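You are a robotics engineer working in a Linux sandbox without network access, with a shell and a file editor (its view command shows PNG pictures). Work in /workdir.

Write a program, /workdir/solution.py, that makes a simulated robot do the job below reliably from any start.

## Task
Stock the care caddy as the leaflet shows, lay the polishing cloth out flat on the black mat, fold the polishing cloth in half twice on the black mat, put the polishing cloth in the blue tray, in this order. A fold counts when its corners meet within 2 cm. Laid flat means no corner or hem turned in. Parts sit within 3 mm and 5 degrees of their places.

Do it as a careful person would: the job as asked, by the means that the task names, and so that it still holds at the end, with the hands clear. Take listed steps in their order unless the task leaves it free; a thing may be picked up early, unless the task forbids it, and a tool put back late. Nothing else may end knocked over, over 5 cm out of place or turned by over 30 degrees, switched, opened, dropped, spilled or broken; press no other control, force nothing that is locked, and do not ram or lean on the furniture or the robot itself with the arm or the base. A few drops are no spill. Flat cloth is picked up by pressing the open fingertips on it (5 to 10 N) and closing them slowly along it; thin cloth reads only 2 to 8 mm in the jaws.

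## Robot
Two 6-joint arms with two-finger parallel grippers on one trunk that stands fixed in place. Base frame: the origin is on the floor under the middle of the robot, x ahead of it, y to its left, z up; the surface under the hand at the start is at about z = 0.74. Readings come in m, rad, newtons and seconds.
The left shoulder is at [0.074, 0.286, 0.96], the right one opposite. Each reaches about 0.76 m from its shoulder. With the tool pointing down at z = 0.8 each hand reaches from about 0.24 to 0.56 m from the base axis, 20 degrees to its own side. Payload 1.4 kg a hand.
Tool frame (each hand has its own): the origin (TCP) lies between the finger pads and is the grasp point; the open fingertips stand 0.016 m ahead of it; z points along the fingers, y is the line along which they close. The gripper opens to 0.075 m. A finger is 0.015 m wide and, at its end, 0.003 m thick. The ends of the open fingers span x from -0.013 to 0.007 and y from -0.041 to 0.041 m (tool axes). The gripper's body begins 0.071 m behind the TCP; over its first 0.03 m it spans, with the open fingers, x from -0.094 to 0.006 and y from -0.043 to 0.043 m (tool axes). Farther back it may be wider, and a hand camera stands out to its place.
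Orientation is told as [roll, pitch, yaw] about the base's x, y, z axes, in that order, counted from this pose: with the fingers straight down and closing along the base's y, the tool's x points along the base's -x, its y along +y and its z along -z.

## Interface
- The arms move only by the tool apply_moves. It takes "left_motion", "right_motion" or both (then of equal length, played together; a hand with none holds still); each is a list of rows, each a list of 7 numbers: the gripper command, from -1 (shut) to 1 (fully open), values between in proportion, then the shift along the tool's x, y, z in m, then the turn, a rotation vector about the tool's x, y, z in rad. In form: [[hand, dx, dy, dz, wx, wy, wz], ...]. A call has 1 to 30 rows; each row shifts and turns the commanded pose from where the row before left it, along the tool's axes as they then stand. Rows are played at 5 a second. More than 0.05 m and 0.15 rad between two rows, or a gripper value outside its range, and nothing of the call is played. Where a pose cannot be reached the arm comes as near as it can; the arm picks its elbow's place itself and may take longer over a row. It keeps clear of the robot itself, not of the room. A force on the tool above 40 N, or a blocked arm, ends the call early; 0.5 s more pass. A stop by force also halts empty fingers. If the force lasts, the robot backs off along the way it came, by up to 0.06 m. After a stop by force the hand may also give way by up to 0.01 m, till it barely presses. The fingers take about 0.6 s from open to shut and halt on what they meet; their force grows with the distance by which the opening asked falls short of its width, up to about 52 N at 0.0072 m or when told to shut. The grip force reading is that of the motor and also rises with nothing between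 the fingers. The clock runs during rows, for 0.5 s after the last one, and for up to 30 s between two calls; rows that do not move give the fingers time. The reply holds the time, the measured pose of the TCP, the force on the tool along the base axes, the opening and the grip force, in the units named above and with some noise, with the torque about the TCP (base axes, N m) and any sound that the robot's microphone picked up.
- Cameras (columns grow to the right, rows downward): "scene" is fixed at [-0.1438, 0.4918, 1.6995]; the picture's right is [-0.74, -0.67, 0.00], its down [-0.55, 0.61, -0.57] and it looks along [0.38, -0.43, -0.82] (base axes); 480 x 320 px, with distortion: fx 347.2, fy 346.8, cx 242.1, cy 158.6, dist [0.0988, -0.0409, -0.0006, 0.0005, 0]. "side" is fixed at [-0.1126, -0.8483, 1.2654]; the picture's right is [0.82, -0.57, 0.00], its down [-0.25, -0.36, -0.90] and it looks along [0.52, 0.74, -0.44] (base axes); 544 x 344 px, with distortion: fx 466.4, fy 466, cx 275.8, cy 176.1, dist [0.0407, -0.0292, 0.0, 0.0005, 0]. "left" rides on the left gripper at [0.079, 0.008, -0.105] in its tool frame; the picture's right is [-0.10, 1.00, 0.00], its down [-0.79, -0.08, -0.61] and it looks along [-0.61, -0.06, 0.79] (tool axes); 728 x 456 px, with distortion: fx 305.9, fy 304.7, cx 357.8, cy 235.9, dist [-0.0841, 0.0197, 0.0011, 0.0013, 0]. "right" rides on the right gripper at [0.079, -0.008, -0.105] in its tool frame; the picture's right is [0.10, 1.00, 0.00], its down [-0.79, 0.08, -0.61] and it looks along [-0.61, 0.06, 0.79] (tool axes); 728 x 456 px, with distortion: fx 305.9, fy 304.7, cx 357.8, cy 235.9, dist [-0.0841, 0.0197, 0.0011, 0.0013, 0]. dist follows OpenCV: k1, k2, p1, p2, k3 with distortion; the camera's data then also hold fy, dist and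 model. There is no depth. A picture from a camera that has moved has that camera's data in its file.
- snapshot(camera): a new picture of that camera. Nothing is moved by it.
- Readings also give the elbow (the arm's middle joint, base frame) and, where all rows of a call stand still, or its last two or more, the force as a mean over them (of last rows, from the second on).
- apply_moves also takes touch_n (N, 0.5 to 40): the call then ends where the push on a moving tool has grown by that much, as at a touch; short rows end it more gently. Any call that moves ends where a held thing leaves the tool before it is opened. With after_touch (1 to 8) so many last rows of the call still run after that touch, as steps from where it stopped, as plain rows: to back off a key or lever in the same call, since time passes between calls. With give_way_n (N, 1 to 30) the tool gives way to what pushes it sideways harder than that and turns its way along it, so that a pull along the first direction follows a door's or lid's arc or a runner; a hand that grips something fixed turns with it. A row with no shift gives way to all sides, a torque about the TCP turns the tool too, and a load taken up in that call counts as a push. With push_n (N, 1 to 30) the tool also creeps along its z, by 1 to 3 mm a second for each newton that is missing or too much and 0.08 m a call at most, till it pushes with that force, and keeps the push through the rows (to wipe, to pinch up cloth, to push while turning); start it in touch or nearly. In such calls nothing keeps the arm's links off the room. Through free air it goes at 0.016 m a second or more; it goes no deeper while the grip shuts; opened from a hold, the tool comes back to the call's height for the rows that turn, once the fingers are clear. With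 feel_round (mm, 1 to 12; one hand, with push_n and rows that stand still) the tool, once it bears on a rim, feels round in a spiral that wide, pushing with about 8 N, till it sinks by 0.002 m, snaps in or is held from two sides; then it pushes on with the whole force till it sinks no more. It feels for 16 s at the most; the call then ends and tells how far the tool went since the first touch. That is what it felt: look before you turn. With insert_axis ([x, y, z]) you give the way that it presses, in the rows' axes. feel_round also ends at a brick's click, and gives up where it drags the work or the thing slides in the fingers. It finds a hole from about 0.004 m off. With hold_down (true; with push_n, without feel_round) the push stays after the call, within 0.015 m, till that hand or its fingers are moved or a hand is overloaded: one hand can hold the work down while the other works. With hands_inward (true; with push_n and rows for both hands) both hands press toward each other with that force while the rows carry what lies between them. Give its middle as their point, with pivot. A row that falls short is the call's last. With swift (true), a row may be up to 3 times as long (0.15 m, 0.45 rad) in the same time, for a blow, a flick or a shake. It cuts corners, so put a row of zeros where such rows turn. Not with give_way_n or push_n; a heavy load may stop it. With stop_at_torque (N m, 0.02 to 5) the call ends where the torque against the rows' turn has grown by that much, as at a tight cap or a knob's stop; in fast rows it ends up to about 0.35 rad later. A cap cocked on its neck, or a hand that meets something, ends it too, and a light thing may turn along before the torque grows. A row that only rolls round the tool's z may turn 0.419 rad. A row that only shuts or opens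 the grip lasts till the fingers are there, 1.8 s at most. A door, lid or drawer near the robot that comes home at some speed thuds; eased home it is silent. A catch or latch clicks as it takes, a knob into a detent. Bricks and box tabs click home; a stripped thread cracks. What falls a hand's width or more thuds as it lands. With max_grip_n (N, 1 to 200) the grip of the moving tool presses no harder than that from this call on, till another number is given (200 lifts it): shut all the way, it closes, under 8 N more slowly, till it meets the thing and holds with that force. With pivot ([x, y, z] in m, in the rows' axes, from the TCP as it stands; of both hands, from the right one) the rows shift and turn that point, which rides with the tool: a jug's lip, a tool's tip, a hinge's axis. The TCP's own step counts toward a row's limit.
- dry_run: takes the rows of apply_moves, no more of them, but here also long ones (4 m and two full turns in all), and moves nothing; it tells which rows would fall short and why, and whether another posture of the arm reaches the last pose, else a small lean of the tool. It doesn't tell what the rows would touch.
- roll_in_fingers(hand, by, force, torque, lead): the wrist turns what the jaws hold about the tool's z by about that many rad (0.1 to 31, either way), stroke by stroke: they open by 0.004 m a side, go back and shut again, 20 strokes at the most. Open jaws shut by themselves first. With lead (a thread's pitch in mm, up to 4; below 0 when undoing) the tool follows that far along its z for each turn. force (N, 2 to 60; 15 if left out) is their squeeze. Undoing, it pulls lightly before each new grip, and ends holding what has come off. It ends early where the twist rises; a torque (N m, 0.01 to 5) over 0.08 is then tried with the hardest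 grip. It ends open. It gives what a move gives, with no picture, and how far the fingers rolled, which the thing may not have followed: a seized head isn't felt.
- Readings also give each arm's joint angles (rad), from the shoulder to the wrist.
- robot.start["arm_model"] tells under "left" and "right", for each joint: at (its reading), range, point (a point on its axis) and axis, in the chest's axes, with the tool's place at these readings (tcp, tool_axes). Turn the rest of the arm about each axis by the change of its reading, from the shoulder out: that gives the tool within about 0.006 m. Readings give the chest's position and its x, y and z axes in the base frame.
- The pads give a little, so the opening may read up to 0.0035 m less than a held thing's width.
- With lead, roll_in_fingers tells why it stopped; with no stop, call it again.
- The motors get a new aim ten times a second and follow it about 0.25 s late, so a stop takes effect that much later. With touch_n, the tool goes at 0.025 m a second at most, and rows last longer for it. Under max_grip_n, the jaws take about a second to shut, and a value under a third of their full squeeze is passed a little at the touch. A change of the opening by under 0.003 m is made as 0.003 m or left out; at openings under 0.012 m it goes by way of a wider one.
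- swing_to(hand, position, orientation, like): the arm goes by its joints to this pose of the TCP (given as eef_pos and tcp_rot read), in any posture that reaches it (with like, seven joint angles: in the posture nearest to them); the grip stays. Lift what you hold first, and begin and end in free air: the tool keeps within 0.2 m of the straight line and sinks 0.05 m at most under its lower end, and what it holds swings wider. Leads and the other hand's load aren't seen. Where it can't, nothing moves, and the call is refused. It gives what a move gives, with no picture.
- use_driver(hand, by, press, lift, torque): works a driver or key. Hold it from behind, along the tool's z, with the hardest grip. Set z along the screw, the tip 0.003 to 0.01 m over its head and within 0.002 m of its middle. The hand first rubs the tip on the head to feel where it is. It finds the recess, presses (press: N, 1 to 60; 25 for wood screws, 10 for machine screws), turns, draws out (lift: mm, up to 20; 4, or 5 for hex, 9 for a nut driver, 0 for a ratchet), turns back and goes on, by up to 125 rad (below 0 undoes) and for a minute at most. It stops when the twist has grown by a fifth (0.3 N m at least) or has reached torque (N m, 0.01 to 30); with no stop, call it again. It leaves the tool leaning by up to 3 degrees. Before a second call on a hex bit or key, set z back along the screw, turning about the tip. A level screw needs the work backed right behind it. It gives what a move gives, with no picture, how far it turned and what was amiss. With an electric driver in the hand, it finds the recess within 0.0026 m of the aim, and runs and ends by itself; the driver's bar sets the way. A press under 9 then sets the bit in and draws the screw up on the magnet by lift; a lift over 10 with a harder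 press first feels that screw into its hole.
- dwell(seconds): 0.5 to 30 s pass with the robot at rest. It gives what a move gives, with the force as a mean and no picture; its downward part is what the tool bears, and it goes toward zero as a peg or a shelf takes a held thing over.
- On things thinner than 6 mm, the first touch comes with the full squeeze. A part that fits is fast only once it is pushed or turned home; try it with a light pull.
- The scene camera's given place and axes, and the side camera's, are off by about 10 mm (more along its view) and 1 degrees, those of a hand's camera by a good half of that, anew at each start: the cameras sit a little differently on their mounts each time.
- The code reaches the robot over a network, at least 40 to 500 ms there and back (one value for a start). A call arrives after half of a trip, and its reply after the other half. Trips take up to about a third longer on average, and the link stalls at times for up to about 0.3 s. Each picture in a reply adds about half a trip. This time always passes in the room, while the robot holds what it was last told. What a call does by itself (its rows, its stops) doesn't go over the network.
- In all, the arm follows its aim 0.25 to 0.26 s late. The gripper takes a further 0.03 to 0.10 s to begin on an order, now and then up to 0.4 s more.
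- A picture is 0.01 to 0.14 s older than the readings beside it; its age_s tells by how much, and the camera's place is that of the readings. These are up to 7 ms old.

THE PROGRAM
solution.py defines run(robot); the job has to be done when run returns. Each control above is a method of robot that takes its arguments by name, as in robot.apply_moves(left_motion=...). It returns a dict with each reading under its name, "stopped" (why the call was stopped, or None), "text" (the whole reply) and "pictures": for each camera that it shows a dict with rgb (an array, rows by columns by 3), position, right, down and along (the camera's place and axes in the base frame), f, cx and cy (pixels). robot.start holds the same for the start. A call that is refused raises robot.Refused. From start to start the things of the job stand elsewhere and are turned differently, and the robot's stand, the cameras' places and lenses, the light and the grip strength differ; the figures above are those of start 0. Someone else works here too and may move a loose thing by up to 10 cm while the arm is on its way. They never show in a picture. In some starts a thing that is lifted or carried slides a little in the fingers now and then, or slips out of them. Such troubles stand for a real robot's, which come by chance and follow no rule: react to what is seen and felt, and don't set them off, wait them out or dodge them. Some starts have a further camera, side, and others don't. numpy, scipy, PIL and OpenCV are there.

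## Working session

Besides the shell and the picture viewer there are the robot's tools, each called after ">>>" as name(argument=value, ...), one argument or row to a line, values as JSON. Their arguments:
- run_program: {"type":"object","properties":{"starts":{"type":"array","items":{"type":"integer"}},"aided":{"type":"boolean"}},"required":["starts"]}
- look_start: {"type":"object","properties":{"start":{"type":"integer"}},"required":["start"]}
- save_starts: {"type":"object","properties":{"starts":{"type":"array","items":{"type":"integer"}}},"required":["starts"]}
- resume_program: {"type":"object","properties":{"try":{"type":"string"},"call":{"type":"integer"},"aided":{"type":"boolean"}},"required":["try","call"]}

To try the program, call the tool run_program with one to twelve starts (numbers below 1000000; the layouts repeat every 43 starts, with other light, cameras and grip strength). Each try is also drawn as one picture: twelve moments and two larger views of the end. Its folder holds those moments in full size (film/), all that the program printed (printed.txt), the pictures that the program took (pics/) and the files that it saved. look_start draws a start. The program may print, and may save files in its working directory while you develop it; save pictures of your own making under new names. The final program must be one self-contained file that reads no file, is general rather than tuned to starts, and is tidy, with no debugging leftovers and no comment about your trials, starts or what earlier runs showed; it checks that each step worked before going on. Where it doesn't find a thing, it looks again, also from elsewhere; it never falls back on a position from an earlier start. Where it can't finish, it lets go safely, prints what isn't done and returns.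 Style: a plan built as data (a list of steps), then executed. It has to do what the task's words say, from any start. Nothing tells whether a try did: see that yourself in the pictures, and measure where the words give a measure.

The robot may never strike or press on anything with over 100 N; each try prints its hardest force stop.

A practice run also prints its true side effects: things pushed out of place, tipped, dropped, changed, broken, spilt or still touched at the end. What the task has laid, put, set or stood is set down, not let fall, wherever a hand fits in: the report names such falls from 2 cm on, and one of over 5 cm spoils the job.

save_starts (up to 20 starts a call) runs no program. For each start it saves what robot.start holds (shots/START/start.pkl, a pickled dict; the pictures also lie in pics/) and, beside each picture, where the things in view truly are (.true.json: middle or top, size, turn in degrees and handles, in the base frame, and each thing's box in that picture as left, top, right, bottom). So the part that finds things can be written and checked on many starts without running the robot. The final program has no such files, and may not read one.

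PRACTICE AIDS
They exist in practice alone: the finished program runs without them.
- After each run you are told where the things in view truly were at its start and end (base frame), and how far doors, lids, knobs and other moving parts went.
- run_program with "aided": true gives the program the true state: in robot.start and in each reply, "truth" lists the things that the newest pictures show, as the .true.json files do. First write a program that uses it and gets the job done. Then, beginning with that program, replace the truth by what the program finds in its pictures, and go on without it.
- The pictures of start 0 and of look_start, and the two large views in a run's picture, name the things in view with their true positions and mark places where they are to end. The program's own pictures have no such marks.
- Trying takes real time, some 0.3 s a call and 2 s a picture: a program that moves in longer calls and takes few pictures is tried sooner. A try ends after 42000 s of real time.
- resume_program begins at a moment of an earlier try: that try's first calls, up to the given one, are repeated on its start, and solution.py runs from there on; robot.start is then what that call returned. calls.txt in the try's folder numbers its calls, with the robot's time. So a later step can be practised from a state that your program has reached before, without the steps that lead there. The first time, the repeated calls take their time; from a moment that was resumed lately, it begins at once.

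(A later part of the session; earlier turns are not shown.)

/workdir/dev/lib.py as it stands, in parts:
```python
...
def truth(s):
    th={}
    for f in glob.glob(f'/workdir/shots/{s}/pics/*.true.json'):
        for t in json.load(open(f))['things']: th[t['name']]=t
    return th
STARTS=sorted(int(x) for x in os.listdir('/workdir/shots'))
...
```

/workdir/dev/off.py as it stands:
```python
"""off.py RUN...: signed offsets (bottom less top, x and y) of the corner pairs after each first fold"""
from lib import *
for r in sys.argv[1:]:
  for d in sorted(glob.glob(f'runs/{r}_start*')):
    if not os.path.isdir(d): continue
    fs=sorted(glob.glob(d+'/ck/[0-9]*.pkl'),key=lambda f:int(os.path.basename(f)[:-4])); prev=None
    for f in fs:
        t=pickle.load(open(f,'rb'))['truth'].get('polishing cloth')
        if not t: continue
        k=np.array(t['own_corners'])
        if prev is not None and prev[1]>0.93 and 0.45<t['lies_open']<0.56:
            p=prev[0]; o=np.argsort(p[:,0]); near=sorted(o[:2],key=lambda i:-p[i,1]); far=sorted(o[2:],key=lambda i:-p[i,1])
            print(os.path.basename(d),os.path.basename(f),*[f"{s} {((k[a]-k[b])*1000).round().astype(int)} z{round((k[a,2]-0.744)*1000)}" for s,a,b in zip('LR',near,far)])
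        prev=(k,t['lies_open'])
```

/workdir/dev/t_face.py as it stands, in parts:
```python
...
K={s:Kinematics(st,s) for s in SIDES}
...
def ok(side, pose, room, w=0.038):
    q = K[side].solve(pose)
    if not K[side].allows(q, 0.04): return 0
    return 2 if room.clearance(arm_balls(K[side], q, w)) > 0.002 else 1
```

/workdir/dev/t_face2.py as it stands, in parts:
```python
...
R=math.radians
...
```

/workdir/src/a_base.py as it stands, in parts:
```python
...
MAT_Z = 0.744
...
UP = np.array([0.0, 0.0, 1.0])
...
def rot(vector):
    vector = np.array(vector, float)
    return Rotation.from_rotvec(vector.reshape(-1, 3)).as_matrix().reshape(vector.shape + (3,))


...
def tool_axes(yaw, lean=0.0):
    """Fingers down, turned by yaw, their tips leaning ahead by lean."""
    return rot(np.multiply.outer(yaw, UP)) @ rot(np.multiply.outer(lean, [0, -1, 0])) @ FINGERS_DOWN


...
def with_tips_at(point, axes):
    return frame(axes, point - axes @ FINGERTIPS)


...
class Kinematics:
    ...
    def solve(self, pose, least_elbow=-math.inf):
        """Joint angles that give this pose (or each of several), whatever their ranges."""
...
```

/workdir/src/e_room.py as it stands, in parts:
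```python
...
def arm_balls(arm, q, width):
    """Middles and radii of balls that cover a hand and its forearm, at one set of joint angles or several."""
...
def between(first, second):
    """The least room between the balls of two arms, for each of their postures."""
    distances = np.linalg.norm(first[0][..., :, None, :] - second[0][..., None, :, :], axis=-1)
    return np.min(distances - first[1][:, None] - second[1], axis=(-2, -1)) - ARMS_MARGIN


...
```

View /workdir/view/a.png

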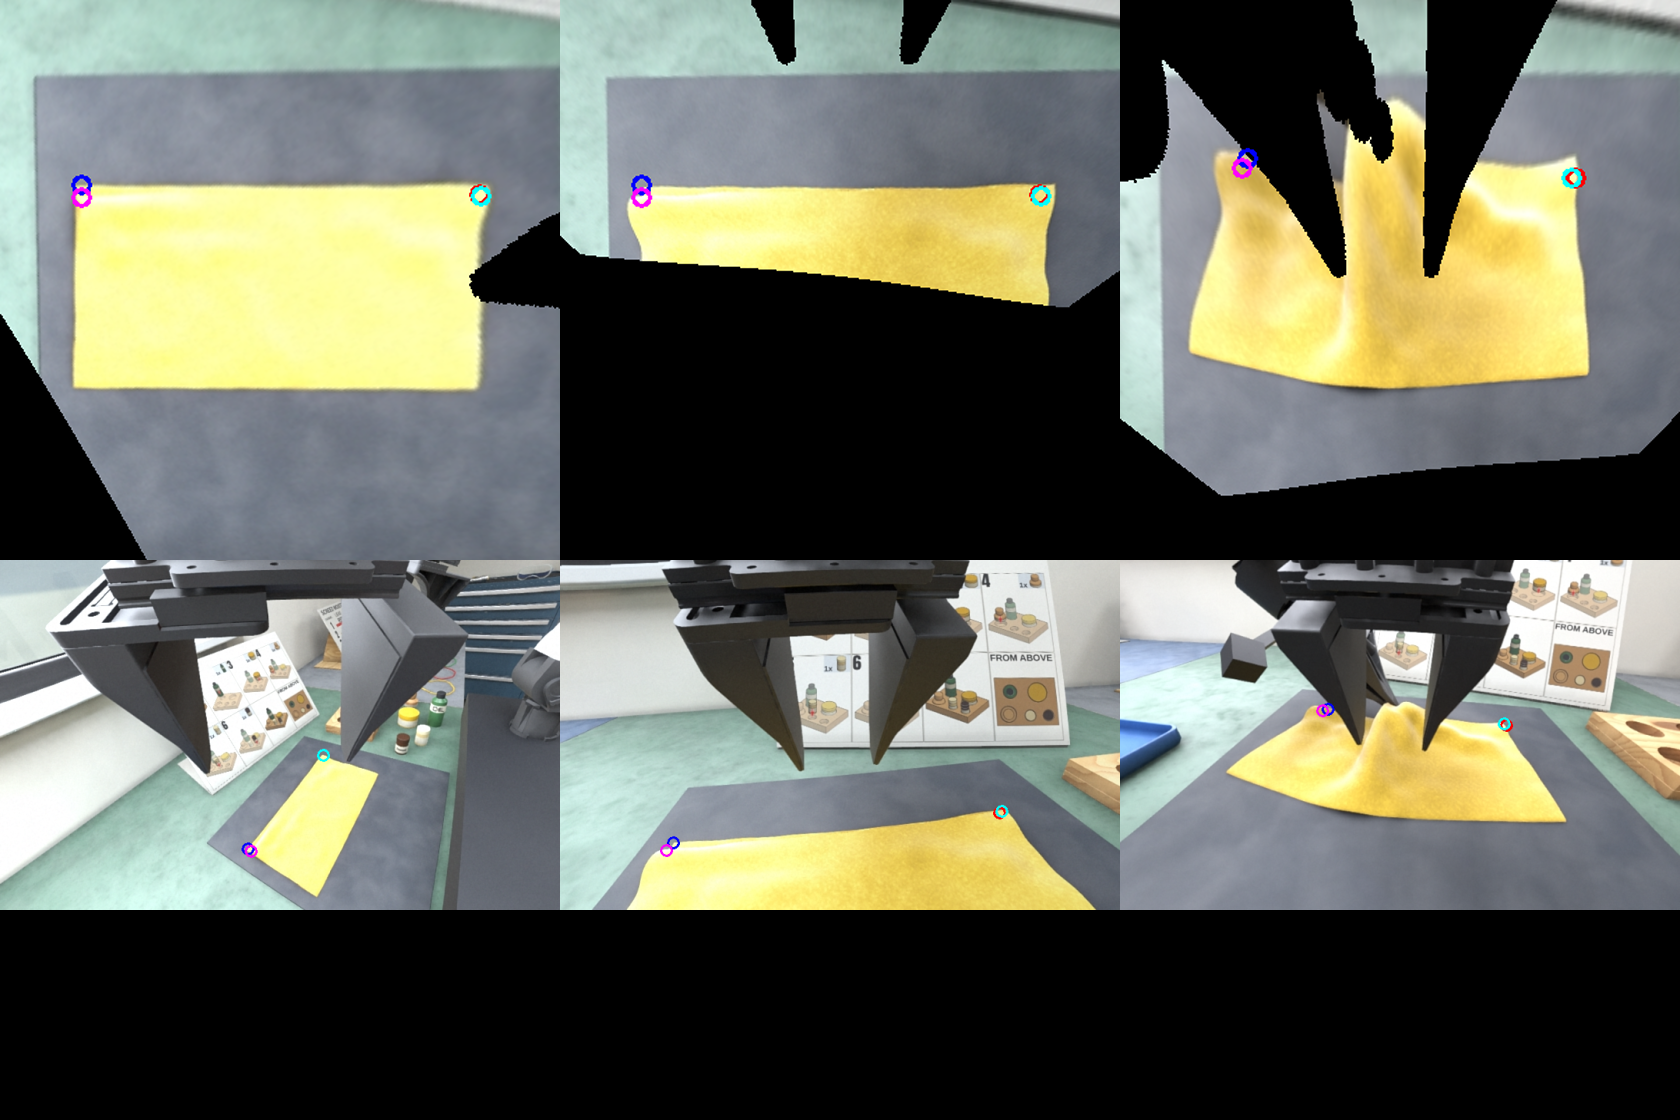

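```bash
cd /workdir && cat src/k_spreading.py && cat src/m_plan.py && ./py dev/off.py 151 && ./py -c "
from lib import *
L={}
for s in STARTS:
    if s<43: m=truth(s)['black mat']['top']; L.setdefault(m[0],[]).append((m[1],s))
for x in sorted(L): print(x, sorted(L[x]))
"; cat dev/t_two.py
```

```text
class Spreading(ClothHands):
    """Laying the cloth out flat: hanging it up and laying it down till it is open, then seeing to its corners."""

    SIDE_LENGTH, HANG = 0.283, 0.265
    CORNER_HANDS = ("right", "right", "left", "left")

    def __init__(self, cell):
        super().__init__(cell)
        self.luck = np.random.default_rng(0)
        self.spent, self.tried, self.areas, self.passed = [], [], [], set()

    def best_place(self):
        """Where on the mat the middle of the open cloth is easiest to reach."""
        return np.clip([0.42, 0.0, MAT_Z], self.middle - [0.028, 0.02, 0], self.middle + [0.028, 0.02, 0])

    def doubtful(self, quad):
        """The corners that may be turned in."""
        return [i for i in np.argsort(-quad.blunt) if quad.missing[i] > 0.018 or i not in self.passed and max(quad.blunt[i], 0.6 * quad.missing[i]) > 0.0055]

    def is_flat(self):
        quad = self.quad
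        return (self.seen.area > 0.078 and self.on_mat() and not self.doubtful(quad) and quad.sides.min() > 0.274 and quad.dent < 0.009
                and abs(quad.yaw) < 0.25 and apart(quad.middle, self.best_place()) < 0.05)

    def grasp(self, tip):
        return Grasp(self.on_ground(tip.point + self.DEPTH * tip.inward), tip.inward, tip.point)

    def aim(self, side, tip):
        """How far a close picture shows a tip of the cloth from where it was seen."""
        cloth = self.close_up(side, tip)
        if np.min(np.linalg.norm((cloth.outline - tip)[:, :2], axis=1), initial=1) > 0.022:
            raise Hindered("the cloth is not where it was seen")
        return min([(near.point - tip) * [1, 1, 0] for near in cloth.tips() if apart(near.point, tip) < 0.025], key=np.linalg.norm, default=0.0)

    def take(self, team):
        """Pinches with each hand, and once more with one that missed."""
        self.hover({track.side: track.poses[0] for track in team}, self.WIDTH)
        for deeper in (0.0, 0.008):
            held = self.pinch({track.side: shifted(track.poses[0], self.aim(track.side, track.grasp.tip) + deeper * track.grasp.inward)
                               for track in team})
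            team = [track for track in team if track.side not in held]
            if not team:
                return
            self.cell.move({track.side: self.cell.above(track.side, track.poses[0], 0.065) for track in team},
                           {track.side: grip_for(self.WIDTH) for track in team}, rest=2)
        raise Hindered("the cloth did not come up in the fingers")

    def stretch(self):
        """Draws the hands apart till the cloth is taut between them; returns their distance."""
        def spread():
            return apart(self.cell.tips("left"), self.cell.tips("right"))

        asked = spread()
        while asked < 0.44 and all(self.holds(side) for side in SIDES):
            stopped = self.cell.shift({side: [0, hand.sign * 0.012, 0] for side, hand in self.hands.items()}, speed=0.1)
            asked += 0.024
            pull = (self.hands["right"].force[1] - self.hands["left"].force[1]) / 2
            if stopped or (asked - spread() > 0.015 and pull > 2.3) or asked - spread() > 0.035:
                return spread() - 0.006 - 0.002 * max(pull - 2, 0)
        return spread()

    @staticmethod
    def descent(start, end, hang):
        """Points from which a hanging cloth lands with its tail at start, and is drawn out and dragged on to end."""
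        along, length = unit((end - start) * [1, 1, 0]), apart(start, end)
        profile = [(0.0, 1.08), (0.04, 0.92), (0.2, 0.76), (0.55, 0.5), (0.88, 0.25), (1.04, 0.13)]
        points = [at_height(start + min(run * hang, length - 0.03) * along, MAT_Z + rise * hang) for run, rise in profile]
        return points + [at_height(end - 0.008 * along, MAT_Z + 0.018), end]

    def laying(self, side, width, way):
        """One hand's stations as both lay down a cloth held this wide, away from the robot (way 1) or toward it."""
        end = self.best_place() + [0.125 * way, self.hands[side].sign * width / 2, 0.001]
        start = np.array([max(self.middle[0] - 0.26, 0.215) if way > 0 else self.middle[0] + 0.2, *end[1:]])
        return [(point, 1.0) for point in self.descent(start, end, self.HANG)]

    def hanging_teams(self, pair, width):
        """Teams that take the cloth by a left and a right place, turn it square and lay it down as it trails."""
        edge, low = pair[0].point - pair[1].point, (pair[0].point + pair[1].point) / 2
        swing = wrap(math.pi / 2 - heading(edge))
        options = [self.options(side, grasp.point, heading(grasp.inward))[:9] for side, grasp in zip(SIDES, pair)]
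        trailing = np.cross(unit(edge), self.seen.middle - low)[2]
        teams = []
        for way in (1, -1) if abs(swing) < 2.1 else ():
            tracks = {}
            for side, grasp, choices in zip(SIDES, pair, options):
                sign, laying = self.hands[side].sign, self.laying(side, width, way)
                top = np.array([min(laying[0][0][0], 0.55), self.best_place()[1], 1.07])
                stations = [(at_height(low + share * (top - low), low[2] + share ** 0.6 * (top[2] - low[2]))
                             + sign * (0.5 - 0.04 * share) * rot(share * swing * UP) @ edge, share) for share in (0.15, 0.4, 0.7, 1.0)]
                askew = wrap(heading(grasp.inward) - heading(-sign * edge))
                tracks[side] = [self.track(side, grasp, option, stations + laying, swing + np.clip(askew, -1, 1) - askew) for option in choices]
            teams += [(cost + 0.3 * abs(swing) + np.clip(-60 * way * trailing, 0, 3), team) for cost, team in self.teams(tracks)]
        return teams

    def hang(self, first, second, width):
        """Takes the cloth up taut between both hands, and lays it down on the mat."""
        cell = self.cell
        team = self.pick([team for pair in ((first, second), (second, first)) for team in self.hanging_teams(pair, width) if team[0] < 3.5])
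        yield
        self.take(team)
        self.carry({track.side: track.poses[1:5] for track in team}, 0.2)
        width, way = self.stretch(), np.sign(team[0].poses[-1][0, 3] - self.middle[0])
        poses = {track.side: self.along(track.side, self.laying(track.side, width, way), heading(track.poses[0][:3, 1]) - math.pi / 2 + track.turn, 0, 0)
                 for track in team}
        if None in poses.values() or not cell.can(poses, 0.0):
            poses = {track.side: track.poses[5:] for track in team}
        self.carry(poses, 0.15)
        self.spent = [cell.tips(side) for side in SIDES]
        self.let_go({track.side: track.inward() for track in team})

    def drape(self, grasp, hang=0.37):
        """Hangs the cloth from one place and draws it out across the mat."""
        teams = []
        for side in SIDES:
            options, tracks = self.options(side, grasp.point, heading(grasp.inward))[:4], []
            for direction in np.radians([-90, -115, -70, 90, 115, 70]):
                along, turn = level(direction), wrap(direction + math.pi - heading(grasp.inward))
                end = self.middle + 0.004 * UP + 0.4 * hang * along + [np.clip(0.41 - self.middle[0], -0.05, 0.05), 0, 0]
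                descent = self.descent(end - 1.2 * hang * along, end, hang)
                tail = np.array([at_height(point, MAT_Z + 0.01) for point in descent[:3]])
                snags = sum(thing.distance(tail).min() < 0.03 for thing in self.cell.room.things.values())
                stations = [(at_height(grasp.point + share * (descent[0] - grasp.point), grasp.point[2] + share ** 0.5 * hang), share)
                            for share in (0.1, 0.35, 0.65)] + [(point, 1.0) for point in descent]
                tracks += [self.track(side, grasp, (cost + (1.1 - part) * abs(turn) + snags + abs(along[0]) / 2, yaw, lean), stations, part * turn)
                           for cost, yaw, lean in options for part in (1.0, 0.5)]
            teams += self.teams({side: tracks})
        track, = self.pick(teams)
        yield
        self.take([track])
        self.carry({track.side: track.poses[1:]}, 0.2)
        self.spent = []
        self.let_go({track.side: track.inward()})

    def beside(self, tip):
        """A grasp some way along the longer straight edge that runs from a tip, or None if it has no such edge."""
        run, way = max((self.seen.straight_run(tip.index, way), way) for way in (-1, 1))
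        index = tip.index + way * min(run - 12, 110)
        inward = np.cross(UP, unit(self.seen.at(index + 10) - self.seen.at(index - 10)))
        return Grasp(self.on_ground(self.seen.at(index) + 0.016 * inward), unit(inward + tip.inward), tip.point) if run > 70 else None

    def liftings(self):
        """Ways to take the cloth up and lay it down again, as (promise, action, its grasps)."""
        cloth = self.seen
        tips = cloth.tips()
        stuck = len(self.areas) > 3 and max(self.areas[-3:]) < min(max(self.areas[:-3]) + 0.003, 0.06)
        rim = [Tip(cloth.at(i), np.cross(UP, unit(cloth.at(i + 15) - cloth.at(i - 15))), i, 0.03) for i in range(0, len(cloth.outline), 90)]
        heaped = self.cell.ground(cloth.middle) < MAT_Z
        found = [((0.6 if stuck else 0.1) * tip.chance * (0.1 if heaped and tip.inward[0] < -0.1 else 1), self.drape, [self.grasp(tip)])
                 for tip in tips + rim]
        for first, second in () if heaped else itertools.combinations(tips, 2):
            length = apart(first.point, second.point)
            if 0.15 < length <= 0.31:
                found.append((cloth.hem_chance(first, second), self.hang, [self.grasp(first), self.grasp(second), 0.24]))
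            for end, corner in ((first, second), (second, first)) if length > 0.29 and cloth.area < 0.06 else ():
                if self.beside(corner):
                    found.append((0.4 * corner.chance, self.hang, [self.grasp(end), self.beside(corner), 0.3]))
        return found

    def freshness(self, grasps):
        """Less than 1 for places at which the cloth was last held, or could not be taken."""
        used = [sum(apart(grasp.point, point) < 0.05 for point in self.spent) for grasp in grasps if isinstance(grasp, Grasp)]
        return 0.8 ** sum(used) * 0.3 ** min(used)

    def pull_corners(self, ends):
        """Presses each hand on a corner and draws it out; ends tells where each lies, its way inward and where it belongs."""
        def team_for(tips, inset=0.018):
            return self.pick(self.teams({side: self.strokes(side, at_height(tips[side] + inset * inward, MAT_Z), at_height(goal + inset * inward, MAT_Z))
                                         for side, (_, inward, goal) in ends.items()}), 0.0)

        self.hover({track.side: track.poses[0] for track in team_for({side: end[0] for side, end in ends.items()})}, 0.05, 0.08)
        self.slide(team_for({side: self.tip_in(self.close_up(side, tip), tip, -inward) for side, (tip, inward, _) in ends.items()}))

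    def tauten(self, quad):
        """Draws out both diagonals, and with that moves the cloth toward its best place."""
        off = self.best_place() - quad.middle
        middle, yaw = quad.middle + off * min(1.0, 0.04 / np.linalg.norm(off)), quad.yaw - np.clip(quad.yaw, -0.2, 0.2)
        outwards = level(yaw + np.radians([-135, -45, 45, 135]))
        goals, tips = middle + (self.SIDE_LENGTH / math.sqrt(2) + 0.006) * outwards, quad.corners
        for diagonal in sorted([(0, 2), (1, 3)], key=lambda pair: apart(*quad.corners[list(pair)])):
            self.pull_corners({self.CORNER_HANDS[i]: (tips[i], -outwards[i], goals[i]) for i in diagonal})
            tips = middle + (quad.corners - quad.middle) @ rot((quad.yaw - yaw) * UP)

    def inspect(self, side, corner, inward):
        """A corner's tip and how blunt it is, as seen from over the cloth, from where one that only stands up looks whole."""
        spot = corner + 0.075 * inward
        poses = [with_tips_at(spot, tool_axes(yaw, lean)) for _, yaw, lean in self.options(side, spot, heading(inward) + math.pi / 2) if level(yaw) @ inward < 0.3]
        track, = self.pick(self.teams({side: [Track(side, Grasp(spot, inward), 0.0, [pose]) for pose in poses]}), OPEN_WIDTH)
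        self.hover({side: track.poses[0]}, OPEN_WIDTH, 0.075)
        cloth = self.close_up(side, corner)
        tip = self.tip_in(cloth, corner + 0.01 * inward, -inward, 0.05)
        edge = cloth.outline[np.linalg.norm(cloth.outline - tip, axis=1) < 0.05]
        say('   blunt', round(1000 * cloth.bluntness(tip, inward), 1))
        return at_height(edge[(edge - tip) @ inward < 0.005].mean(axis=0), MAT_Z), cloth.bluntness(tip, inward)

    def skim(self, side, start, end, inward, rise):
        """Feels for the cloth at start, and passes the shut fingertips to end this high above it."""
        cell, hand = self.cell, self.hands[side]
        track, = self.pick(self.teams({side: self.strokes(side, start, end, heading(inward) + math.pi / 2)}), 0.0)
        self.hover({side: track.poses[0]}, 0.0, 0.035)
        self.touch({side: track.poses[0]}, 3.0)
        height = hand.pose[2, 3] + rise
        cell.shift({side: (rise + 0.003) * UP})
        for share in [0.0] + [1 / 7] * 7:
            cell.shift({side: share * (end - start) + 0.8 * (height - hand.pose[2, 3]) * UP}, speed=0.08)
        self.lift_off([side])

    def turn_out(self, quad, i):
        """Looks closely at a corner, and brushes it open if it is turned over."""
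        side, corner, inward = self.CORNER_HANDS[i], at_height(quad.corners[i], MAT_Z), quad.inwards[i]
        for rise in (0.003, 0.0015, None):
            tip, blunt = self.inspect(side, corner, inward)
            if blunt < 0.0065 and quad.missing[i] < 0.018 or blunt < 0.005:
                return self.passed.add(i)
            if rise:
                self.skim(side, tip + (max(blunt, quad.missing[i]) + 0.022) * inward, tip - (quad.missing[i] + 0.022) * inward, inward, rise)

    def scrape(self, quad, side):
        """Draws one side of the cloth out over the mat's edge and back, which strips out whatever is tucked under it."""
        ends = [i for i in range(4) if self.CORNER_HANDS[i] == side]
        out, hem = np.array([0.0, self.hands[side].sign, 0.0]), quad.corners[ends].mean(axis=0)
        tucked = np.clip(max(1.5 * quad.missing[ends].max(), self.SIDE_LENGTH - quad.sides[1::2].min()), 0.025, 0.06)
        run = MAT_HALF[1] - np.min((quad.corners[ends] - self.middle) @ out) + tucked + 0.012
        self.drag([side], hem - max(tucked + 0.025, run + (hem - self.middle) @ out - MAT_HALF[1] + 0.012) * out, run * out)
        self.drag([other_side(side)], 2 * quad.middle - hem + (run + 0.03) * out, -(run + (quad.middle - self.middle) @ out) * out)

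    def remedies(self, quad):
        """What may be done for a nearly flat cloth without lifting it, best first."""
        if self.seen.area < 0.062 or quad.fill < 0.86 or quad.missing.max() > 0.04 or abs(quad.yaw) > 0.4:
            return []
        turned = self.doubtful(quad)
        sides = sorted(SIDES, key=lambda side: -sum(quad.blunt[i] for i in range(4) if self.CORNER_HANDS[i] == side))
        narrow = quad.sides[1::2].min() < 0.268 and quad.size[0] > 0.265 or quad.dent > 0.009 and quad.sides.min() > 0.268
        hems = [(self.scrape, side) for side in sides if narrow]
        if self.seen.area < 0.072 or quad.sides.min() < 0.24:
            return hems
        corners = [(self.turn_out, i) for i in turned] + [(self.scrape, self.CORNER_HANDS[i]) for i in turned]
        first = corners + [(self.tauten,)] if quad.sides.min() > 0.265 else [(self.tauten,)] + corners
        return first + hems + first

    def dress(self):
        """Does the next of these that has not been tried since the cloth was laid; false if none is left."""
        remedies = self.remedies(self.quad)
        for place, remedy in enumerate(remedies):
            if self.tried.count(remedy) < remedies[:place + 1].count(remedy):
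                self.tried.append(remedy)
                say('  act', remedy[0].__name__, remedy[1:])
                remedy[0](self.quad, *remedy[1:])
                return True
        return False

    def lift(self):
        """Takes the cloth up and lays it down again, in the most promising way that the hands can go."""
        self.areas.append(self.seen.area)
        chosen = sorted(((promise * self.freshness(grasps) * self.luck.uniform(0.8, 1.2), action, grasps)
                         for promise, action, grasps in self.liftings()), key=lambda choice: -choice[0])
        for promise, action, grasps in chosen[:14]:
            moves = action(*grasps)
            try:
                next(moves)
            except Hindered:
                say('  no plan', action.__name__, round(promise, 2)); continue
            say('  act', action.__name__, round(promise, 2), [label(g) for g in grasps])
            self.spent += [grasp.point for grasp in grasps[:2]]
            self.tried, self.passed = [], set()
            return next(moves, None)
        raise Trouble("the polishing cloth lies where the hands cannot take it")

    def spread(self):
        if not self.dress():
            self.lift()


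def always():
    return True


@dataclasses.dataclass
class Step:
    """A step of the job. Each try does the first of its actions whose condition holds, and then looks."""

    name: str
    actions: list
    done: Callable
    tries: int
    look: Callable = always
    put_down: Callable = always
    fall_back: "Step" = None


def make_plan(cell):
    stocking, cloth = Stocking(cell), Folding(cell)
    flat = Step("lay the polishing cloth out flat on the black mat", [(always, cloth.spread)],
                cloth.is_flat, 32, cloth.find, cloth.put_down)
    return [
        Step("find the black mat, the care caddy and the blue tray", [(always, cell.survey)], lambda: cell.caddy is not None, 2),
        *[Step(f"stand the {part.name} in its hole in the care caddy", [(always, partial(stocking.stock, part))],
               partial(stocking.has_stocked, part), 9, put_down=stocking.put_down) for part in PARTS],
        Step("find the polishing cloth", [(always, cloth.find)], lambda: cloth.quad is not None, 2),
        flat,
        Step("fold the polishing cloth in half", [(cloth.is_flat, cloth.fold_once)],
             cloth.is_halved, 2, cloth.find, cloth.put_down, flat),
        Step("fold the polishing cloth in half again", [(cloth.is_halved, cloth.fold_again)],
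             cloth.is_quartered, 4, cloth.find, cloth.put_down, flat),
        Step("put the polishing cloth in the blue tray", [(cloth.is_over_tray, cloth.centre_in_tray), (cloth.is_bundle, cloth.put_away)],
             cloth.is_in_tray, 4, cloth.find_in_tray, cloth.put_down, flat),
        Step("draw the hands clear", [(always, cell.withdraw)], cell.is_withdrawn, 2),
    ]


def carry_out(step, mishaps):
    """Tries a step till it is seen to be done; true if it is."""
    for _ in range(step.tries):
        action = next((action for applies, action in step.actions if applies()), None)
        if step.done() or action is None:
            break
        begin(step)
        try:
            action()
        except mishaps as mishap:
            print(f"{step.name}: {mishap}"); say('MISHAP', mishap, short_trace() if not isinstance(mishap, Trouble) else '')
            step.put_down()
        tag('over'); step.look(); after(step)
    return step.done()


def run(robot):
    cell = Cell(robot)
    plan, mishaps = make_plan(cell), (Trouble, robot.Refused, ValueError, IndexError)
    index, fresh_starts = first_step(plan), 4
    try:
        while index < len(plan):
            step = plan[index]
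            if carry_out(step, mishaps):
                index += 1
            elif step.fall_back and fresh_starts:
                index, fresh_starts = plan.index(step.fall_back), fresh_starts - 1; say('FALL BACK')
            else:
                raise Trouble("a step could not be finished")
    except mishaps as mishap:
        print(f"Stopped, since {mishap}. Not done: " + "; ".join(step.name for step in plan[index:-1])); say('STOPPED', mishap, short_trace())
        with contextlib.suppress(*mishaps):
            plan[index].put_down()
            cell.withdraw()
151_start11 193.pkl L [-7 16  2] z4 R [18 20 -8] z7
151_start13 301.pkl L [-7  5 -2] z13 R [ 1 -5 -5] z1
151_start15 210.pkl L [-1  0 -2] z1 R [-2 -2 -3] z3
151_start17 211.pkl L [ 1  1 -1] z12 R [10 -7 -2] z1
151_start18 229.pkl L [  3   7 -13] z1 R [-1 -8 -2] z1
151_start19 141.pkl L [-3 -1 -3] z1 R [ 1  2 -1] z2
151_start2 220.pkl L [ 1 -1 -7] z1 R [-2  9 -4] z10
151_start20 186.pkl L [-4  0 -5] z15 R [2 3 0] z1
151_start21 197.pkl L [-1  1 -2] z3 R [ 2 -1 -8] z1
151_start22 155.pkl L [ 4 -2 -5] z3 R [ 1 -5 -9] z6
151_start22 357.pkl L [ 3  2 -2] z4 R [-2  0 -2] z5
151_start7 171.pkl L [-1 -4 -5] z1 R [-3  0 -2] z1
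0.353 [(-0.12, 23), (-0.12, 39), (-0.07, 5), (-0.07, 17), (-0.02, 40), (0.03, 0), (0.03, 4), (0.03, 7), (0.03, 28), (0.03, 33), (0.03, 34), (0.08, 22), (0.08, 30), (0.13, 2)]
0.403 [(-0.12, 9), (-0.07, 6), (-0.07, 20), (-0.07, 37), (-0.02, 16), (-0.02, 18), (-0.02, 21), (-0.02, 24), (0.03, 29), (0.08, 11), (0.08, 12), (0.08, 14)]
0.453 [(-0.12, 10), (-0.07, 8), (-0.07, 25), (-0.07, 35), (-0.07, 38), (-0.02, 1), (-0.02, 36), (-0.02, 42), (0.03, 3), (0.03, 15), (0.03, 26), (0.03, 27), (0.03, 32)]
0.503 [(-0.02, 13), (-0.02, 19), (-0.02, 41), (0.08, 31)]
from t_face2 import *
Y=np.array([0,1.,0]); inw=-Y
def rolled(axes,toward,roll): return rot(np.multiply.outer(roll,np.cross(toward,UP)))@axes
def arc(hinge,reach,deg):
    a=np.radians(deg)[:,None]; return hinge+reach*(0.6*np.sin(a)*UP-np.cos(a)*(1-0.12*np.sin(np.minimum(2*a,math.pi))**2)*inw)
for m in sorted(rooms):
    room=rooms[m]; xe=max(m[0]-0.135,0.31); cy=np.clip(0,m[1]-0.02,m[1]+0.02); o=f'{m}'
    xn=xe-0.013; far=np.array([xn+0.145-0.024,cy,MAT_Z+0.004]); near=np.array([xn+0.026,cy,MAT_Z+0.012])
    L=arc(far,0.126,[25,45,65,85,105,125]); Rr=arc(near,0.1,[28,45,65,90,115,140])
    for lean in (0.17,0.35):
        o+=f' | L{lean}:'; Lp=[with_tips_at(p,rolled(tool_axes(0.0,lean),inw,r)) for p,r in zip(L,(0.95,0.8,0.7,0.7,0.7,0.7))]
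        o+=''.join(str(ok('left',p,room,0.01)) for p in Lp)
    Lp=[with_tips_at(p,rolled(tool_axes(0.0,0.17),inw,r)) for p,r in zip(L,(0.95,0.8,0.7,0.7,0.7,0.7))]
    for yaw,lean in ((90,0.75),(90,0.9),(75,0.9)):
        Rp=[with_tips_at(p,tool_axes(R(yaw),lean)) for p in list(Rr)+[Rr[-1]+0.04*inw+0.005*UP,Rr[-1]+0.08*inw+0.01*UP]]
        o+=f' | R{yaw},{lean}:'+''.join(str(ok('right',p,room,0.02)) for p in Rp)+f" gap {min(1000*between(arm_balls(K['left'],K['left'].solve(a),0.01),arm_balls(K['right'],K['right'].solve(b),0.01)) for a,b in zip(Lp,Rp)):.0f}"
    print(o)
```

```bash
cd /workdir && cat src/b_motion.py && cat src/e_room.py
```

```text
class Trouble(Exception):
    """A step that cannot be finished."""


class Hindered(Trouble):
    """A move that the arms could not make."""


class Hand:
    """What one hand was last told, and what it last read."""

    FRICTION = np.array([0.0035, 0.010, 0.011, 0.007, 0.005, 0.006])

    def __init__(self, start, side):
        self.side = side
        self.sign = 1.0 if side == "left" else -1.0
        self.arm = Kinematics(start, side)
        self.read(start)
        self.goal = self.arm.first.copy()
        self.aim = self.arm.first.copy()
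        self.lead = np.zeros(6)
        self.grip = 1.0

    def read(self, reply):
        name = self.side
        self.q = np.array(reply[name + "_joint angles"], float)[Kinematics.JOINTS]
        axes = Rotation.from_euler("xyz", reply[name + "_tcp_rot"]).as_matrix() @ FINGERS_DOWN
        self.pose = frame(axes, reply[name + "_eef_pos"])
        self.width = reply[name + "_gripper_width"]
        self.force = np.array(reply.get(name + "_mean force", reply[name + "_ft_force"]), float)

    def allow_for(self, error):
        """Takes it that the hand stands this far off its goal, so that the next move makes up for it."""
        self.goal, self.aim = shifted(self.goal, error), shifted(self.aim, error)

    def commands(self, path):
        """For each (pose, grip): the pose to command, led by as much as the joints trail, and that lead."""
        q, lead, result = self.arm.solve(self.goal), self.lead, []
        for pose, _ in path:
            new = self.arm.solve(pose)
            lead = np.clip(lead + 12 * (new - q), -self.FRICTION, self.FRICTION)
            q = new
            result.append((self.arm.forward(q + lead) @ inverse(self.arm.forward(q)) @ pose, lead))
        return result


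def grip_for(width):
    return float(np.clip(2 * width / OPEN_WIDTH - 1, -1, 1))


def gap(a, b):
    """Distance and angle between two poses."""
    return np.linalg.norm(a[:3, 3] - b[:3, 3]), np.linalg.norm(rotvec(a[:3, :3].T @ b[:3, :3]))


class Rig:
    """Turns poses in the robot's readings into rows, and keeps track of the commanded poses."""

    def __init__(self, robot):
        self.robot = robot
        self.hands = {side: Hand(robot.start, side) for side in SIDES}
        self.reply = robot.start
        self.rows_played = self.legs_left = 0

    def take(self, reply):
        self.reply = reply
        for hand in self.hands.values():
            hand.read(reply)
        return reply

    def play(self, paths, **options):
        """Plays lists of (pose, grip), one row each. Returns why it stopped early, or None."""
        count = max(len(path) for path in paths.values())
        for first in range(0, count, 30):
            motions, parts = {}, {}
            for side, path in paths.items():
                hand = self.hands[side]
                part = [(hand.arm.nearest(pose), grip) for pose, grip in (path + path[-1:] * count)[first:min(first + 30, count)]]
                parts[side] = [(*row, *command) for row, command in zip(part, hand.commands(part))]
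                rows, last = [], hand.aim
                for _, grip, aim, _ in parts[side]:
                    step = inverse(last) @ aim
                    six = np.r_[step[:3, 3], rotvec(step[:3, :3])]
                    six /= max(1.0, np.linalg.norm(six[:3]) / 0.049, np.linalg.norm(six[3:]) / 0.148)
                    rows.append([float(v) for v in (grip, *six)])
                    last = last @ nudge(six)
                parts[side][-1] = (*parts[side][-1][:2], last, parts[side][-1][3])
                motions[side + "_motion"] = rows
            reply = self.take(self.robot.apply_moves(**motions, **options))
            why = reply["stopped"] or " ".join(reply[key] for key in reply if "out of reach" in key)
            row = re.search(r"row (\d+)", why)
            played = int(row[1]) - 1 if row else min(29, count - first - 1)
            astray = [self.follow(self.hands[side], part[min(played, len(part) - 1)], options) for side, part in parts.items()]
            if why or any(astray):
                self.rows_played = first + played
                return why or "a hand fell short of its path"
        return None

    def follow(self, hand, row, options):
        """Works out where a call that ended in this row left the commanded pose; true if the hand is far off it."""
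        hand.goal, hand.grip, hand.aim, hand.lead = row
        distance, angle = gap(hand.goal, hand.pose)
        astray = angle > 0.1 or (distance > 0.03 + max(hand.force[2], 0.0) / 500 and "push_n" not in options)
        if astray or self.reply["stopped"] or any(key.startswith(hand.side) and "out of reach" in key for key in self.reply):
            hand.goal, hand.aim, hand.lead = hand.pose.copy(), hand.pose.copy(), np.zeros(6)
        elif "push_n" in options:
            along = hand.goal[:3, 2]
            off = along * (along @ (hand.pose[:3, 3] - hand.goal[:3, 3]))
            hand.goal, hand.aim = shifted(hand.goal, off), shifted(hand.aim, off + 0.002 * along)
        return astray

    def route(self, goals, grips=None, speed=0.2, by_joints=False):
        """Rows that take the hands together through their lists of poses, and the leg that each row is on."""
        paths, legs = {side: [] for side in goals}, []
        last = {side: self.hands[side].goal for side in goals}
        for leg in range(max(len(goal) for goal in goals.values())):
            ends = {side: goal[min(leg, len(goal) - 1)] for side, goal in goals.items()}
            curves = {side: self.curve(self.hands[side], last[side], end, by_joints) for side, end in ends.items()}
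            rows = 1
            for curve in curves.values():
                poses = [curve(s) for s in np.linspace(0, 1, 7)]
                distance, angle = 6 * np.max([gap(a, b) for a, b in zip(poses, poses[1:])], axis=0)
                rows = max(rows, math.ceil(distance / min(0.035, speed / 5) - 1e-6), math.ceil(angle / 0.11))
            for side, curve in curves.items():
                grip = (grips or {}).get(side, self.hands[side].grip)
                paths[side] += [(curve((i + 1) / rows), grip) for i in range(rows)]
            legs += [leg] * rows
            last = ends
        return paths, legs

    @staticmethod
    def curve(hand, a, b, by_joints):
        """The way from pose a to b: straight where the arm can do that, else by its joints."""
        qa, qb = hand.arm.solve(a), hand.arm.solve(b)
        if by_joints or not hand.arm.allows(hand.arm.solve(blend(a, b, 0.5))):
            return lambda s: hand.arm.forward(qa + s * (qb - qa))
        return lambda s: blend(a, b, s)

    def go(self, goals, grips=None, speed=0.2, rest=0, by_joints=False, persist=False, **options):
        """Moves through the poses; with persist, on to the end even if something slips from a hand."""
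        goals = {side: goal if isinstance(goal, list) else [goal] for side, goal in goals.items()}
        paths, legs = self.route(goals, grips, speed, by_joints)
        stopped = self.play({side: path + path[-1:] * rest for side, path in paths.items()}, **options)
        leg = legs[min(self.rows_played, len(legs) - 1)]
        self.legs_left = legs[-1] - leg if stopped else 0
        if persist and stopped and "left the tool" in stopped:
            return self.go({side: goal[min(leg, len(goal) - 1):] for side, goal in goals.items()},
                           grips, speed, rest, by_joints, persist, **options)
        if not stopped and not options:
            for side in goals:
                hand = self.hands[side]
                if hand.pose[2, 3] > MAT_Z + 0.1:
                    turn = rot(0.2 * rotvec(hand.pose[:3, :3] @ hand.goal[:3, :3].T))
                    hand.aim = frame(turn @ hand.aim[:3, :3], hand.aim[:3, 3] + 0.3 * (hand.pose[:3, 3] - hand.goal[:3, 3]))
        return stopped

    def trim(self, sides, within=0.0015, tries=3):
        """Works the hands onto their goals against the joints' friction."""
        for _ in range(tries):
            paths = {}
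            for side in sides:
                hand = self.hands[side]
                error = hand.pose[:3, 3] - hand.goal[:3, 3]
                if np.linalg.norm(error) > within and hand.force[2] < 5:
                    paths[side] = [(hand.goal, hand.grip)]
                    hand.allow_for(error)
            if not paths or self.play(paths):
                return

    def foresee(self, paths):
        """Whether the robot finds every (pose, grip) of these lists in reach, once it has got to the first."""
        motions, count = {}, max(len(path) for path in paths.values())
        for side, path in paths.items():
            path = (path + path[-1:] * count)[:count]
            steps = [inverse(a) @ b for a, (b, _) in zip([self.hands[side].aim] + [pose for pose, _ in path], path)]
            motions[side + "_motion"] = [[float(v) for v in (grip, *step[:3, 3], *rotvec(step[:3, :3]))]
                                         for step, (_, grip) in zip(steps, path)]
        try:
            text = self.robot.dry_run(**motions)["text"]
        except self.robot.Refused:
            return False
        return all(rows.strip() == "1" for rows in re.findall(r"fall short: row ([\d, ]+)", text))

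    def picture(self, camera):
        return self.robot.snapshot(camera=camera)["pictures"][camera]


# Balls (x, y, z, radius; tool axes) that cover a finger from its inner face outward, and the rest of the hand.
FINGER_BALLS = np.array([[x, y, z, radius] for xs, y, z, radius in [
    ((0.004, -0.002), 0.0, 0.013, 0.003), ((0.003, -0.005, -0.012), 0.001, 0.0, 0.004),
    ((0.002, -0.010, -0.022), 0.003, -0.013, 0.005), ((-0.001, -0.017, -0.033), 0.008, -0.03, 0.008),
    ((-0.004, -0.026, -0.046), 0.012, -0.052, 0.012)] for x in xs])
HAND_BALLS = np.array([[x, y, -0.083, 0.021] for x in (-0.012, -0.044, -0.076) for y in (-0.03, 0.0, 0.03)] + [
    [-0.044, 0.0, -0.11, 0.042], [-0.044, 0.0, -0.166, 0.045], [-0.044, 0.0, -0.216, 0.05],
    [0.03, 0.0, -0.135, 0.022], [0.085, 0.0, -0.115, 0.026]])
FINGER_BALL_COUNT = 2 * len(FINGER_BALLS)
ARMS_MARGIN = 0.025
TRUNK_X, TRUNK_Z = 0.163, 0.86


def arm_balls(arm, q, width):
    """Middles and radii of balls that cover a hand and its forearm, at one set of joint angles or several."""
    fingers = [FINGER_BALLS * [1, sign, 1, 1] + [0, sign * width / 2, 0, 0] for sign in (-1, 1)]
    balls = np.vstack(fingers + [HAND_BALLS])
    tool, points, _ = arm.chain(q)
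    elbow, wrist = points[..., 2:3, :], points[..., 3:4, :]
    forearm = elbow + np.linspace(0, 1, 5)[:, None] * (wrist - elbow)
    return np.concatenate([apply(tool, balls[:, :3]), forearm], -2), np.r_[balls[:, 3], 0.06, 0.042, 0.042, 0.042, 0.04]


def between(first, second):
    """The least room between the balls of two arms, for each of their postures."""
    distances = np.linalg.norm(first[0][..., :, None, :] - second[0][..., None, :, :], axis=-1)
    return np.min(distances - first[1][:, None] - second[1], axis=(-2, -1)) - ARMS_MARGIN


def beyond(offsets):
    """Distance from a solid, given how far a point lies outside each of its faces."""
    return np.linalg.norm(np.maximum(offsets, 0), axis=-1) + np.minimum(offsets.max(axis=-1), 0)


class Block:
    def __init__(self, pose, half):
        self.pose, self.half = pose, np.array(half, float)

    def distance(self, points):
        return beyond(np.abs(apply(inverse(self.pose), points)) - self.half)

    def corners(self):
        return apply(self.pose, self.half * [[x, y, z] for x in (-1, 1) for y in (-1, 1) for z in (-1, 1)])


class Rim(Block):
    """The four walls of a tray."""

    def distance(self, points):
        inner = np.abs(apply(inverse(self.pose), points))[..., :2] - self.half[:2] + 0.008
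        return np.maximum(super().distance(points), -inner.max(axis=-1))


class Post:
    """A cylinder that stands on this pose."""

    def __init__(self, pose, radius, height):
        self.pose, self.radius, self.height = pose, radius, height

    def distance(self, points):
        x, y, z = np.moveaxis(apply(inverse(self.pose), points), -1, 0)
        return beyond(np.stack([np.hypot(x, y) - self.radius, np.abs(z - self.height / 2) - self.height / 2], -1))

    def corners(self):
        return apply(self.pose, np.vstack([z * UP + self.radius * circle(10) for z in (0.0, self.height)]))


class Room:
    """What the arms must keep clear of; slack is how far they may come into the margin round the robot's own body."""

    BODY = {"robot": Block(standing([TRUNK_X - 0.2, 0.0, TRUNK_Z - 0.2]), (0.208, 0.43, 0.208)),
            "left shoulder": Post(standing([0.06, 0.3, 0.72]), 0.06, 0.3), "right shoulder": Post(standing([0.06, -0.3, 0.72]), 0.06, 0.3)}

    def __init__(self):
        self.things, self.slack = dict(self.BODY), 0.0

    def distance(self, points, skip=()):
        return np.min([thing.distance(points) + self.slack * (name in self.BODY)
                       for name, thing in self.things.items() if name not in skip], axis=0)

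    def clearance(self, balls, skip=()):
        middles, radii = balls
        height = middles[..., 2] - MAT_Z
        height[..., :FINGER_BALL_COUNT] += 0.025
        return np.min(np.minimum(height, self.distance(middles, skip)) - radii, axis=-1)
```

```bash
cd /workdir && cat dev/t_face2.py | head -30; cat > dev/t_f2.py <<'EOF'
from t_face2 import *
Y=np.array([0,1.,0]); X=np.array([1.,0,0])
def rolled(axes,toward,roll): return rot(np.multiply.outer(roll,np.cross(toward,UP)))@axes
def gapb(a,b,wa=0.01,wb=0.04): return 1000*between(arm_balls(K['left'],K['left'].solve(a),wa),arm_balls(K['right'],K['right'].solve(b),wb))
for m in sorted(rooms):
    room=rooms[m]; xe=max(m[0]-0.135,0.335); cy=np.clip(0.04,m[1]-0.03,m[1]+0.03); o=f'{m[0]:.2f},{m[1]:5.2f} pinch:'
    near=np.array([xe-0.003,cy,MAT_Z]); far=near+0.135*X
    for yaw in (0,-15): o+=''.join(str(ok('left',with_tips_at(far,tool_axes(R(yaw),R(l))),room,0.04)) for l in (20,28,35,42,50))+' '
    o+='hold:'
    for lean in (0,8,16,24): o+=''.join(str(ok('left',with_tips_at(far+0.02*UP,rolled(tool_axes(0.,R(lean)),-Y,R(r))),room,0.01)) for r in (35,42,48,55))+' '
    o+='near:'+''.join(str(ok('right',with_tips_at(near,tool_axes(0.,R(l))),room,0.04)) for l in (0,10,16,22,28))
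    o+=' gap:'+' '.join(f"{gapb(with_tips_at(far+0.02*UP,rolled(tool_axes(0.,R(ll)),-Y,R(r))),with_tips_at(near,tool_axes(0.,R(l)))):.0f}" for ll,r,l in ((8,48,22),(8,48,12),(8,55,12),(16,55,22),(8,40,22),(0,40,22)))
    o+=' top:'+''.join(str(ok('left',with_tips_at(far+0.175*UP,rolled(tool_axes(0.,R(l)),-Y,R(48))),room,0.01)) for l in (0,8,16,24))
    o+=' r'+''.join(str(ok('right',with_tips_at(near+0.175*UP,tool_axes(0.,R(l))),room,0.01)) for l in (0,10,22))
    o+=' end:'+''.join(str(ok('right',with_tips_at(np.r_[near[0],m[1]+e,MAT_Z+0.012],rolled(tool_axes(0.,R(22)),-Y,0.1)),room,0.02)) for e in (0.07,0.1,0.13,0.16))
    print(o)
EOF
./py dev/t_f2.py | tail -20
```

```text
from t_face import *
R=math.radians
raw=pickle.load(open('/tmp/rooms.pkl','rb')); rooms={}
for m,d in raw.items():
    r=Room()
    for n,(c,x) in d.items(): t=globals()[c].__new__(globals()[c]); t.__dict__.update(x); r.things[n]=t
    rooms[(round(float(m[0]),3),round(float(m[1]),2))]=r
def facing(point, inward, yaw, roll, lean):
    return with_tips_at(point, rot(np.multiply.outer(-np.asarray(roll), np.cross(UP, inward))) @ tool_axes(yaw, lean))
X=np.array([1.,0,0])
if __name__=='__main__':
  for m in sorted(rooms):
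    room=rooms[m]; xn=np.clip(0.275,m[0]-0.177,m[0]-0.095); cy=np.clip(0,m[1]-0.035,m[1]+0.035); o=f'{m} xn {xn:.3f}'
    for lean in (10,20,30):
      o+=f' | lean {lean}:'; P={}
      for side,sg in (('left',1),('right',-1)):
        hem=np.array([xn,cy+sg*0.075,MAT_Z]); yaw=-sg*math.pi/2
        ins=[r for r in range(0,60,3) if all(ok(side,facing(hem+d*X+0.025*(math.cos(R(r))*X+math.sin(R(r))*UP),X,yaw,R(r),R(lean)),room,0.044)==2 for d in (-0.008,0.01))]
        end=np.array([xn+0.266,cy+sg*0.0885,MAT_Z+0.016])
        rel=[r for r in range(-30,60,3) if all(ok(side,facing(end+d*X+z*UP,X,yaw,R(r),R(lean)),room,0.02)==2 for d,z in ((0,0.01),(0.02,0)))]
        o+=f" {max(ins) if ins else '-':>2}/{min(rel) if rel else '-':>3}"
        P[side]=[arm_balls(K[side],K[side].solve(p),0.044) for p in (facing(hem+0.025*X,X,yaw,R(max(ins or [0])),R(lean)),facing(end,X,yaw,R(min(rel or [0])),R(lean)))]
      o+=' gap '+','.join(f"{1000*between(a,b):.0f}" for a,b in zip(P['left'],P['right']))
    print(o)
 [-1.54  1.54]
 [ 0.03  3.11]
 [-2.06  2.06]]
0.35,-0.12 pinch:02221 22221 hold:2222 2222 2222 2222 near:22221 gap:-10 -13 -2 -11 -25 -15 top:2222 r222 end:2222
0.35,-0.07 pinch:22221 22221 hold:2222 2222 2222 2222 near:22221 gap:-10 -13 -2 -11 -25 -15 top:2222 r222 end:2222
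0.35,-0.02 pinch:22221 22221 hold:2222 2222 2222 2222 near:22221 gap:-10 -13 -2 -11 -25 -15 top:2222 r222 end:2222
0.35, 0.03 pinch:22221 22221 hold:2222 2222 2222 2222 near:22221 gap:-10 -13 -2 -11 -25 -15 top:2222 r222 end:2200
0.35, 0.08 pinch:22221 22221 hold:2222 2222 2222 2222 near:22221 gap:-10 -13 -2 -11 -25 -15 top:2222 r022 end:2000
0.35, 0.13 pinch:22221 22221 hold:2222 2222 2222 2222 near:22221 gap:-10 -13 -2 -11 -25 -15 top:2222 r002 end:0000
0.40,-0.12 pinch:02221 22221 hold:2222 2222 2222 2222 near:22221 gap:-10 -13 -2 -11 -25 -15 top:2222 r222 end:2222
0.40,-0.07 pinch:22221 22221 hold:2222 2222 2222 2222 near:22221 gap:-10 -13 -2 -11 -25 -15 top:2222 r222 end:2222
0.40,-0.02 pinch:22221 22221 hold:2222 2222 2222 2222 near:22221 gap:-10 -13 -2 -11 -25 -15 top:2222 r222 end:2222
0.40, 0.03 pinch:22221 22221 hold:2222 2222 2222 2222 near:22221 gap:-10 -13 -2 -11 -25 -15 top:2222 r222 end:2200
0.40, 0.08 pinch:22221 22221 hold:2222 2222 2222 2222 near:22221 gap:-10 -13 -2 -11 -25 -15 top:2222 r022 end:2000
0.45,-0.12 pinch:02221 22221 hold:2222 2222 2222 2222 near:22221 gap:-10 -13 -2 -11 -25 -15 top:2222 r222 end:2222
0.45,-0.07 pinch:22221 22221 hold:2222 2222 2222 2222 near:22221 gap:-10 -13 -2 -11 -25 -15 top:2222 r222 end:2222
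0.45,-0.02 pinch:22221 22221 hold:2222 2222 2222 2222 near:22221 gap:-10 -13 -2 -11 -25 -15 top:2222 r222 end:2222
0.45, 0.03 pinch:22221 22221 hold:2222 2222 2222 2222 near:22221 gap:-10 -13 -2 -11 -25 -15 top:2222 r222 end:2200
0.50,-0.02 pinch:22221 22221 hold:2222 2222 2222 2222 near:22222 gap:-10 -13 -2 -11 -25 -15 top:2222 r022 end:2220
0.50, 0.08 pinch:22221 22221 hold:2222 2222 2222 2222 near:22222 gap:-10 -13 -2 -11 -25 -15 top:2222 r022 end:0000
```

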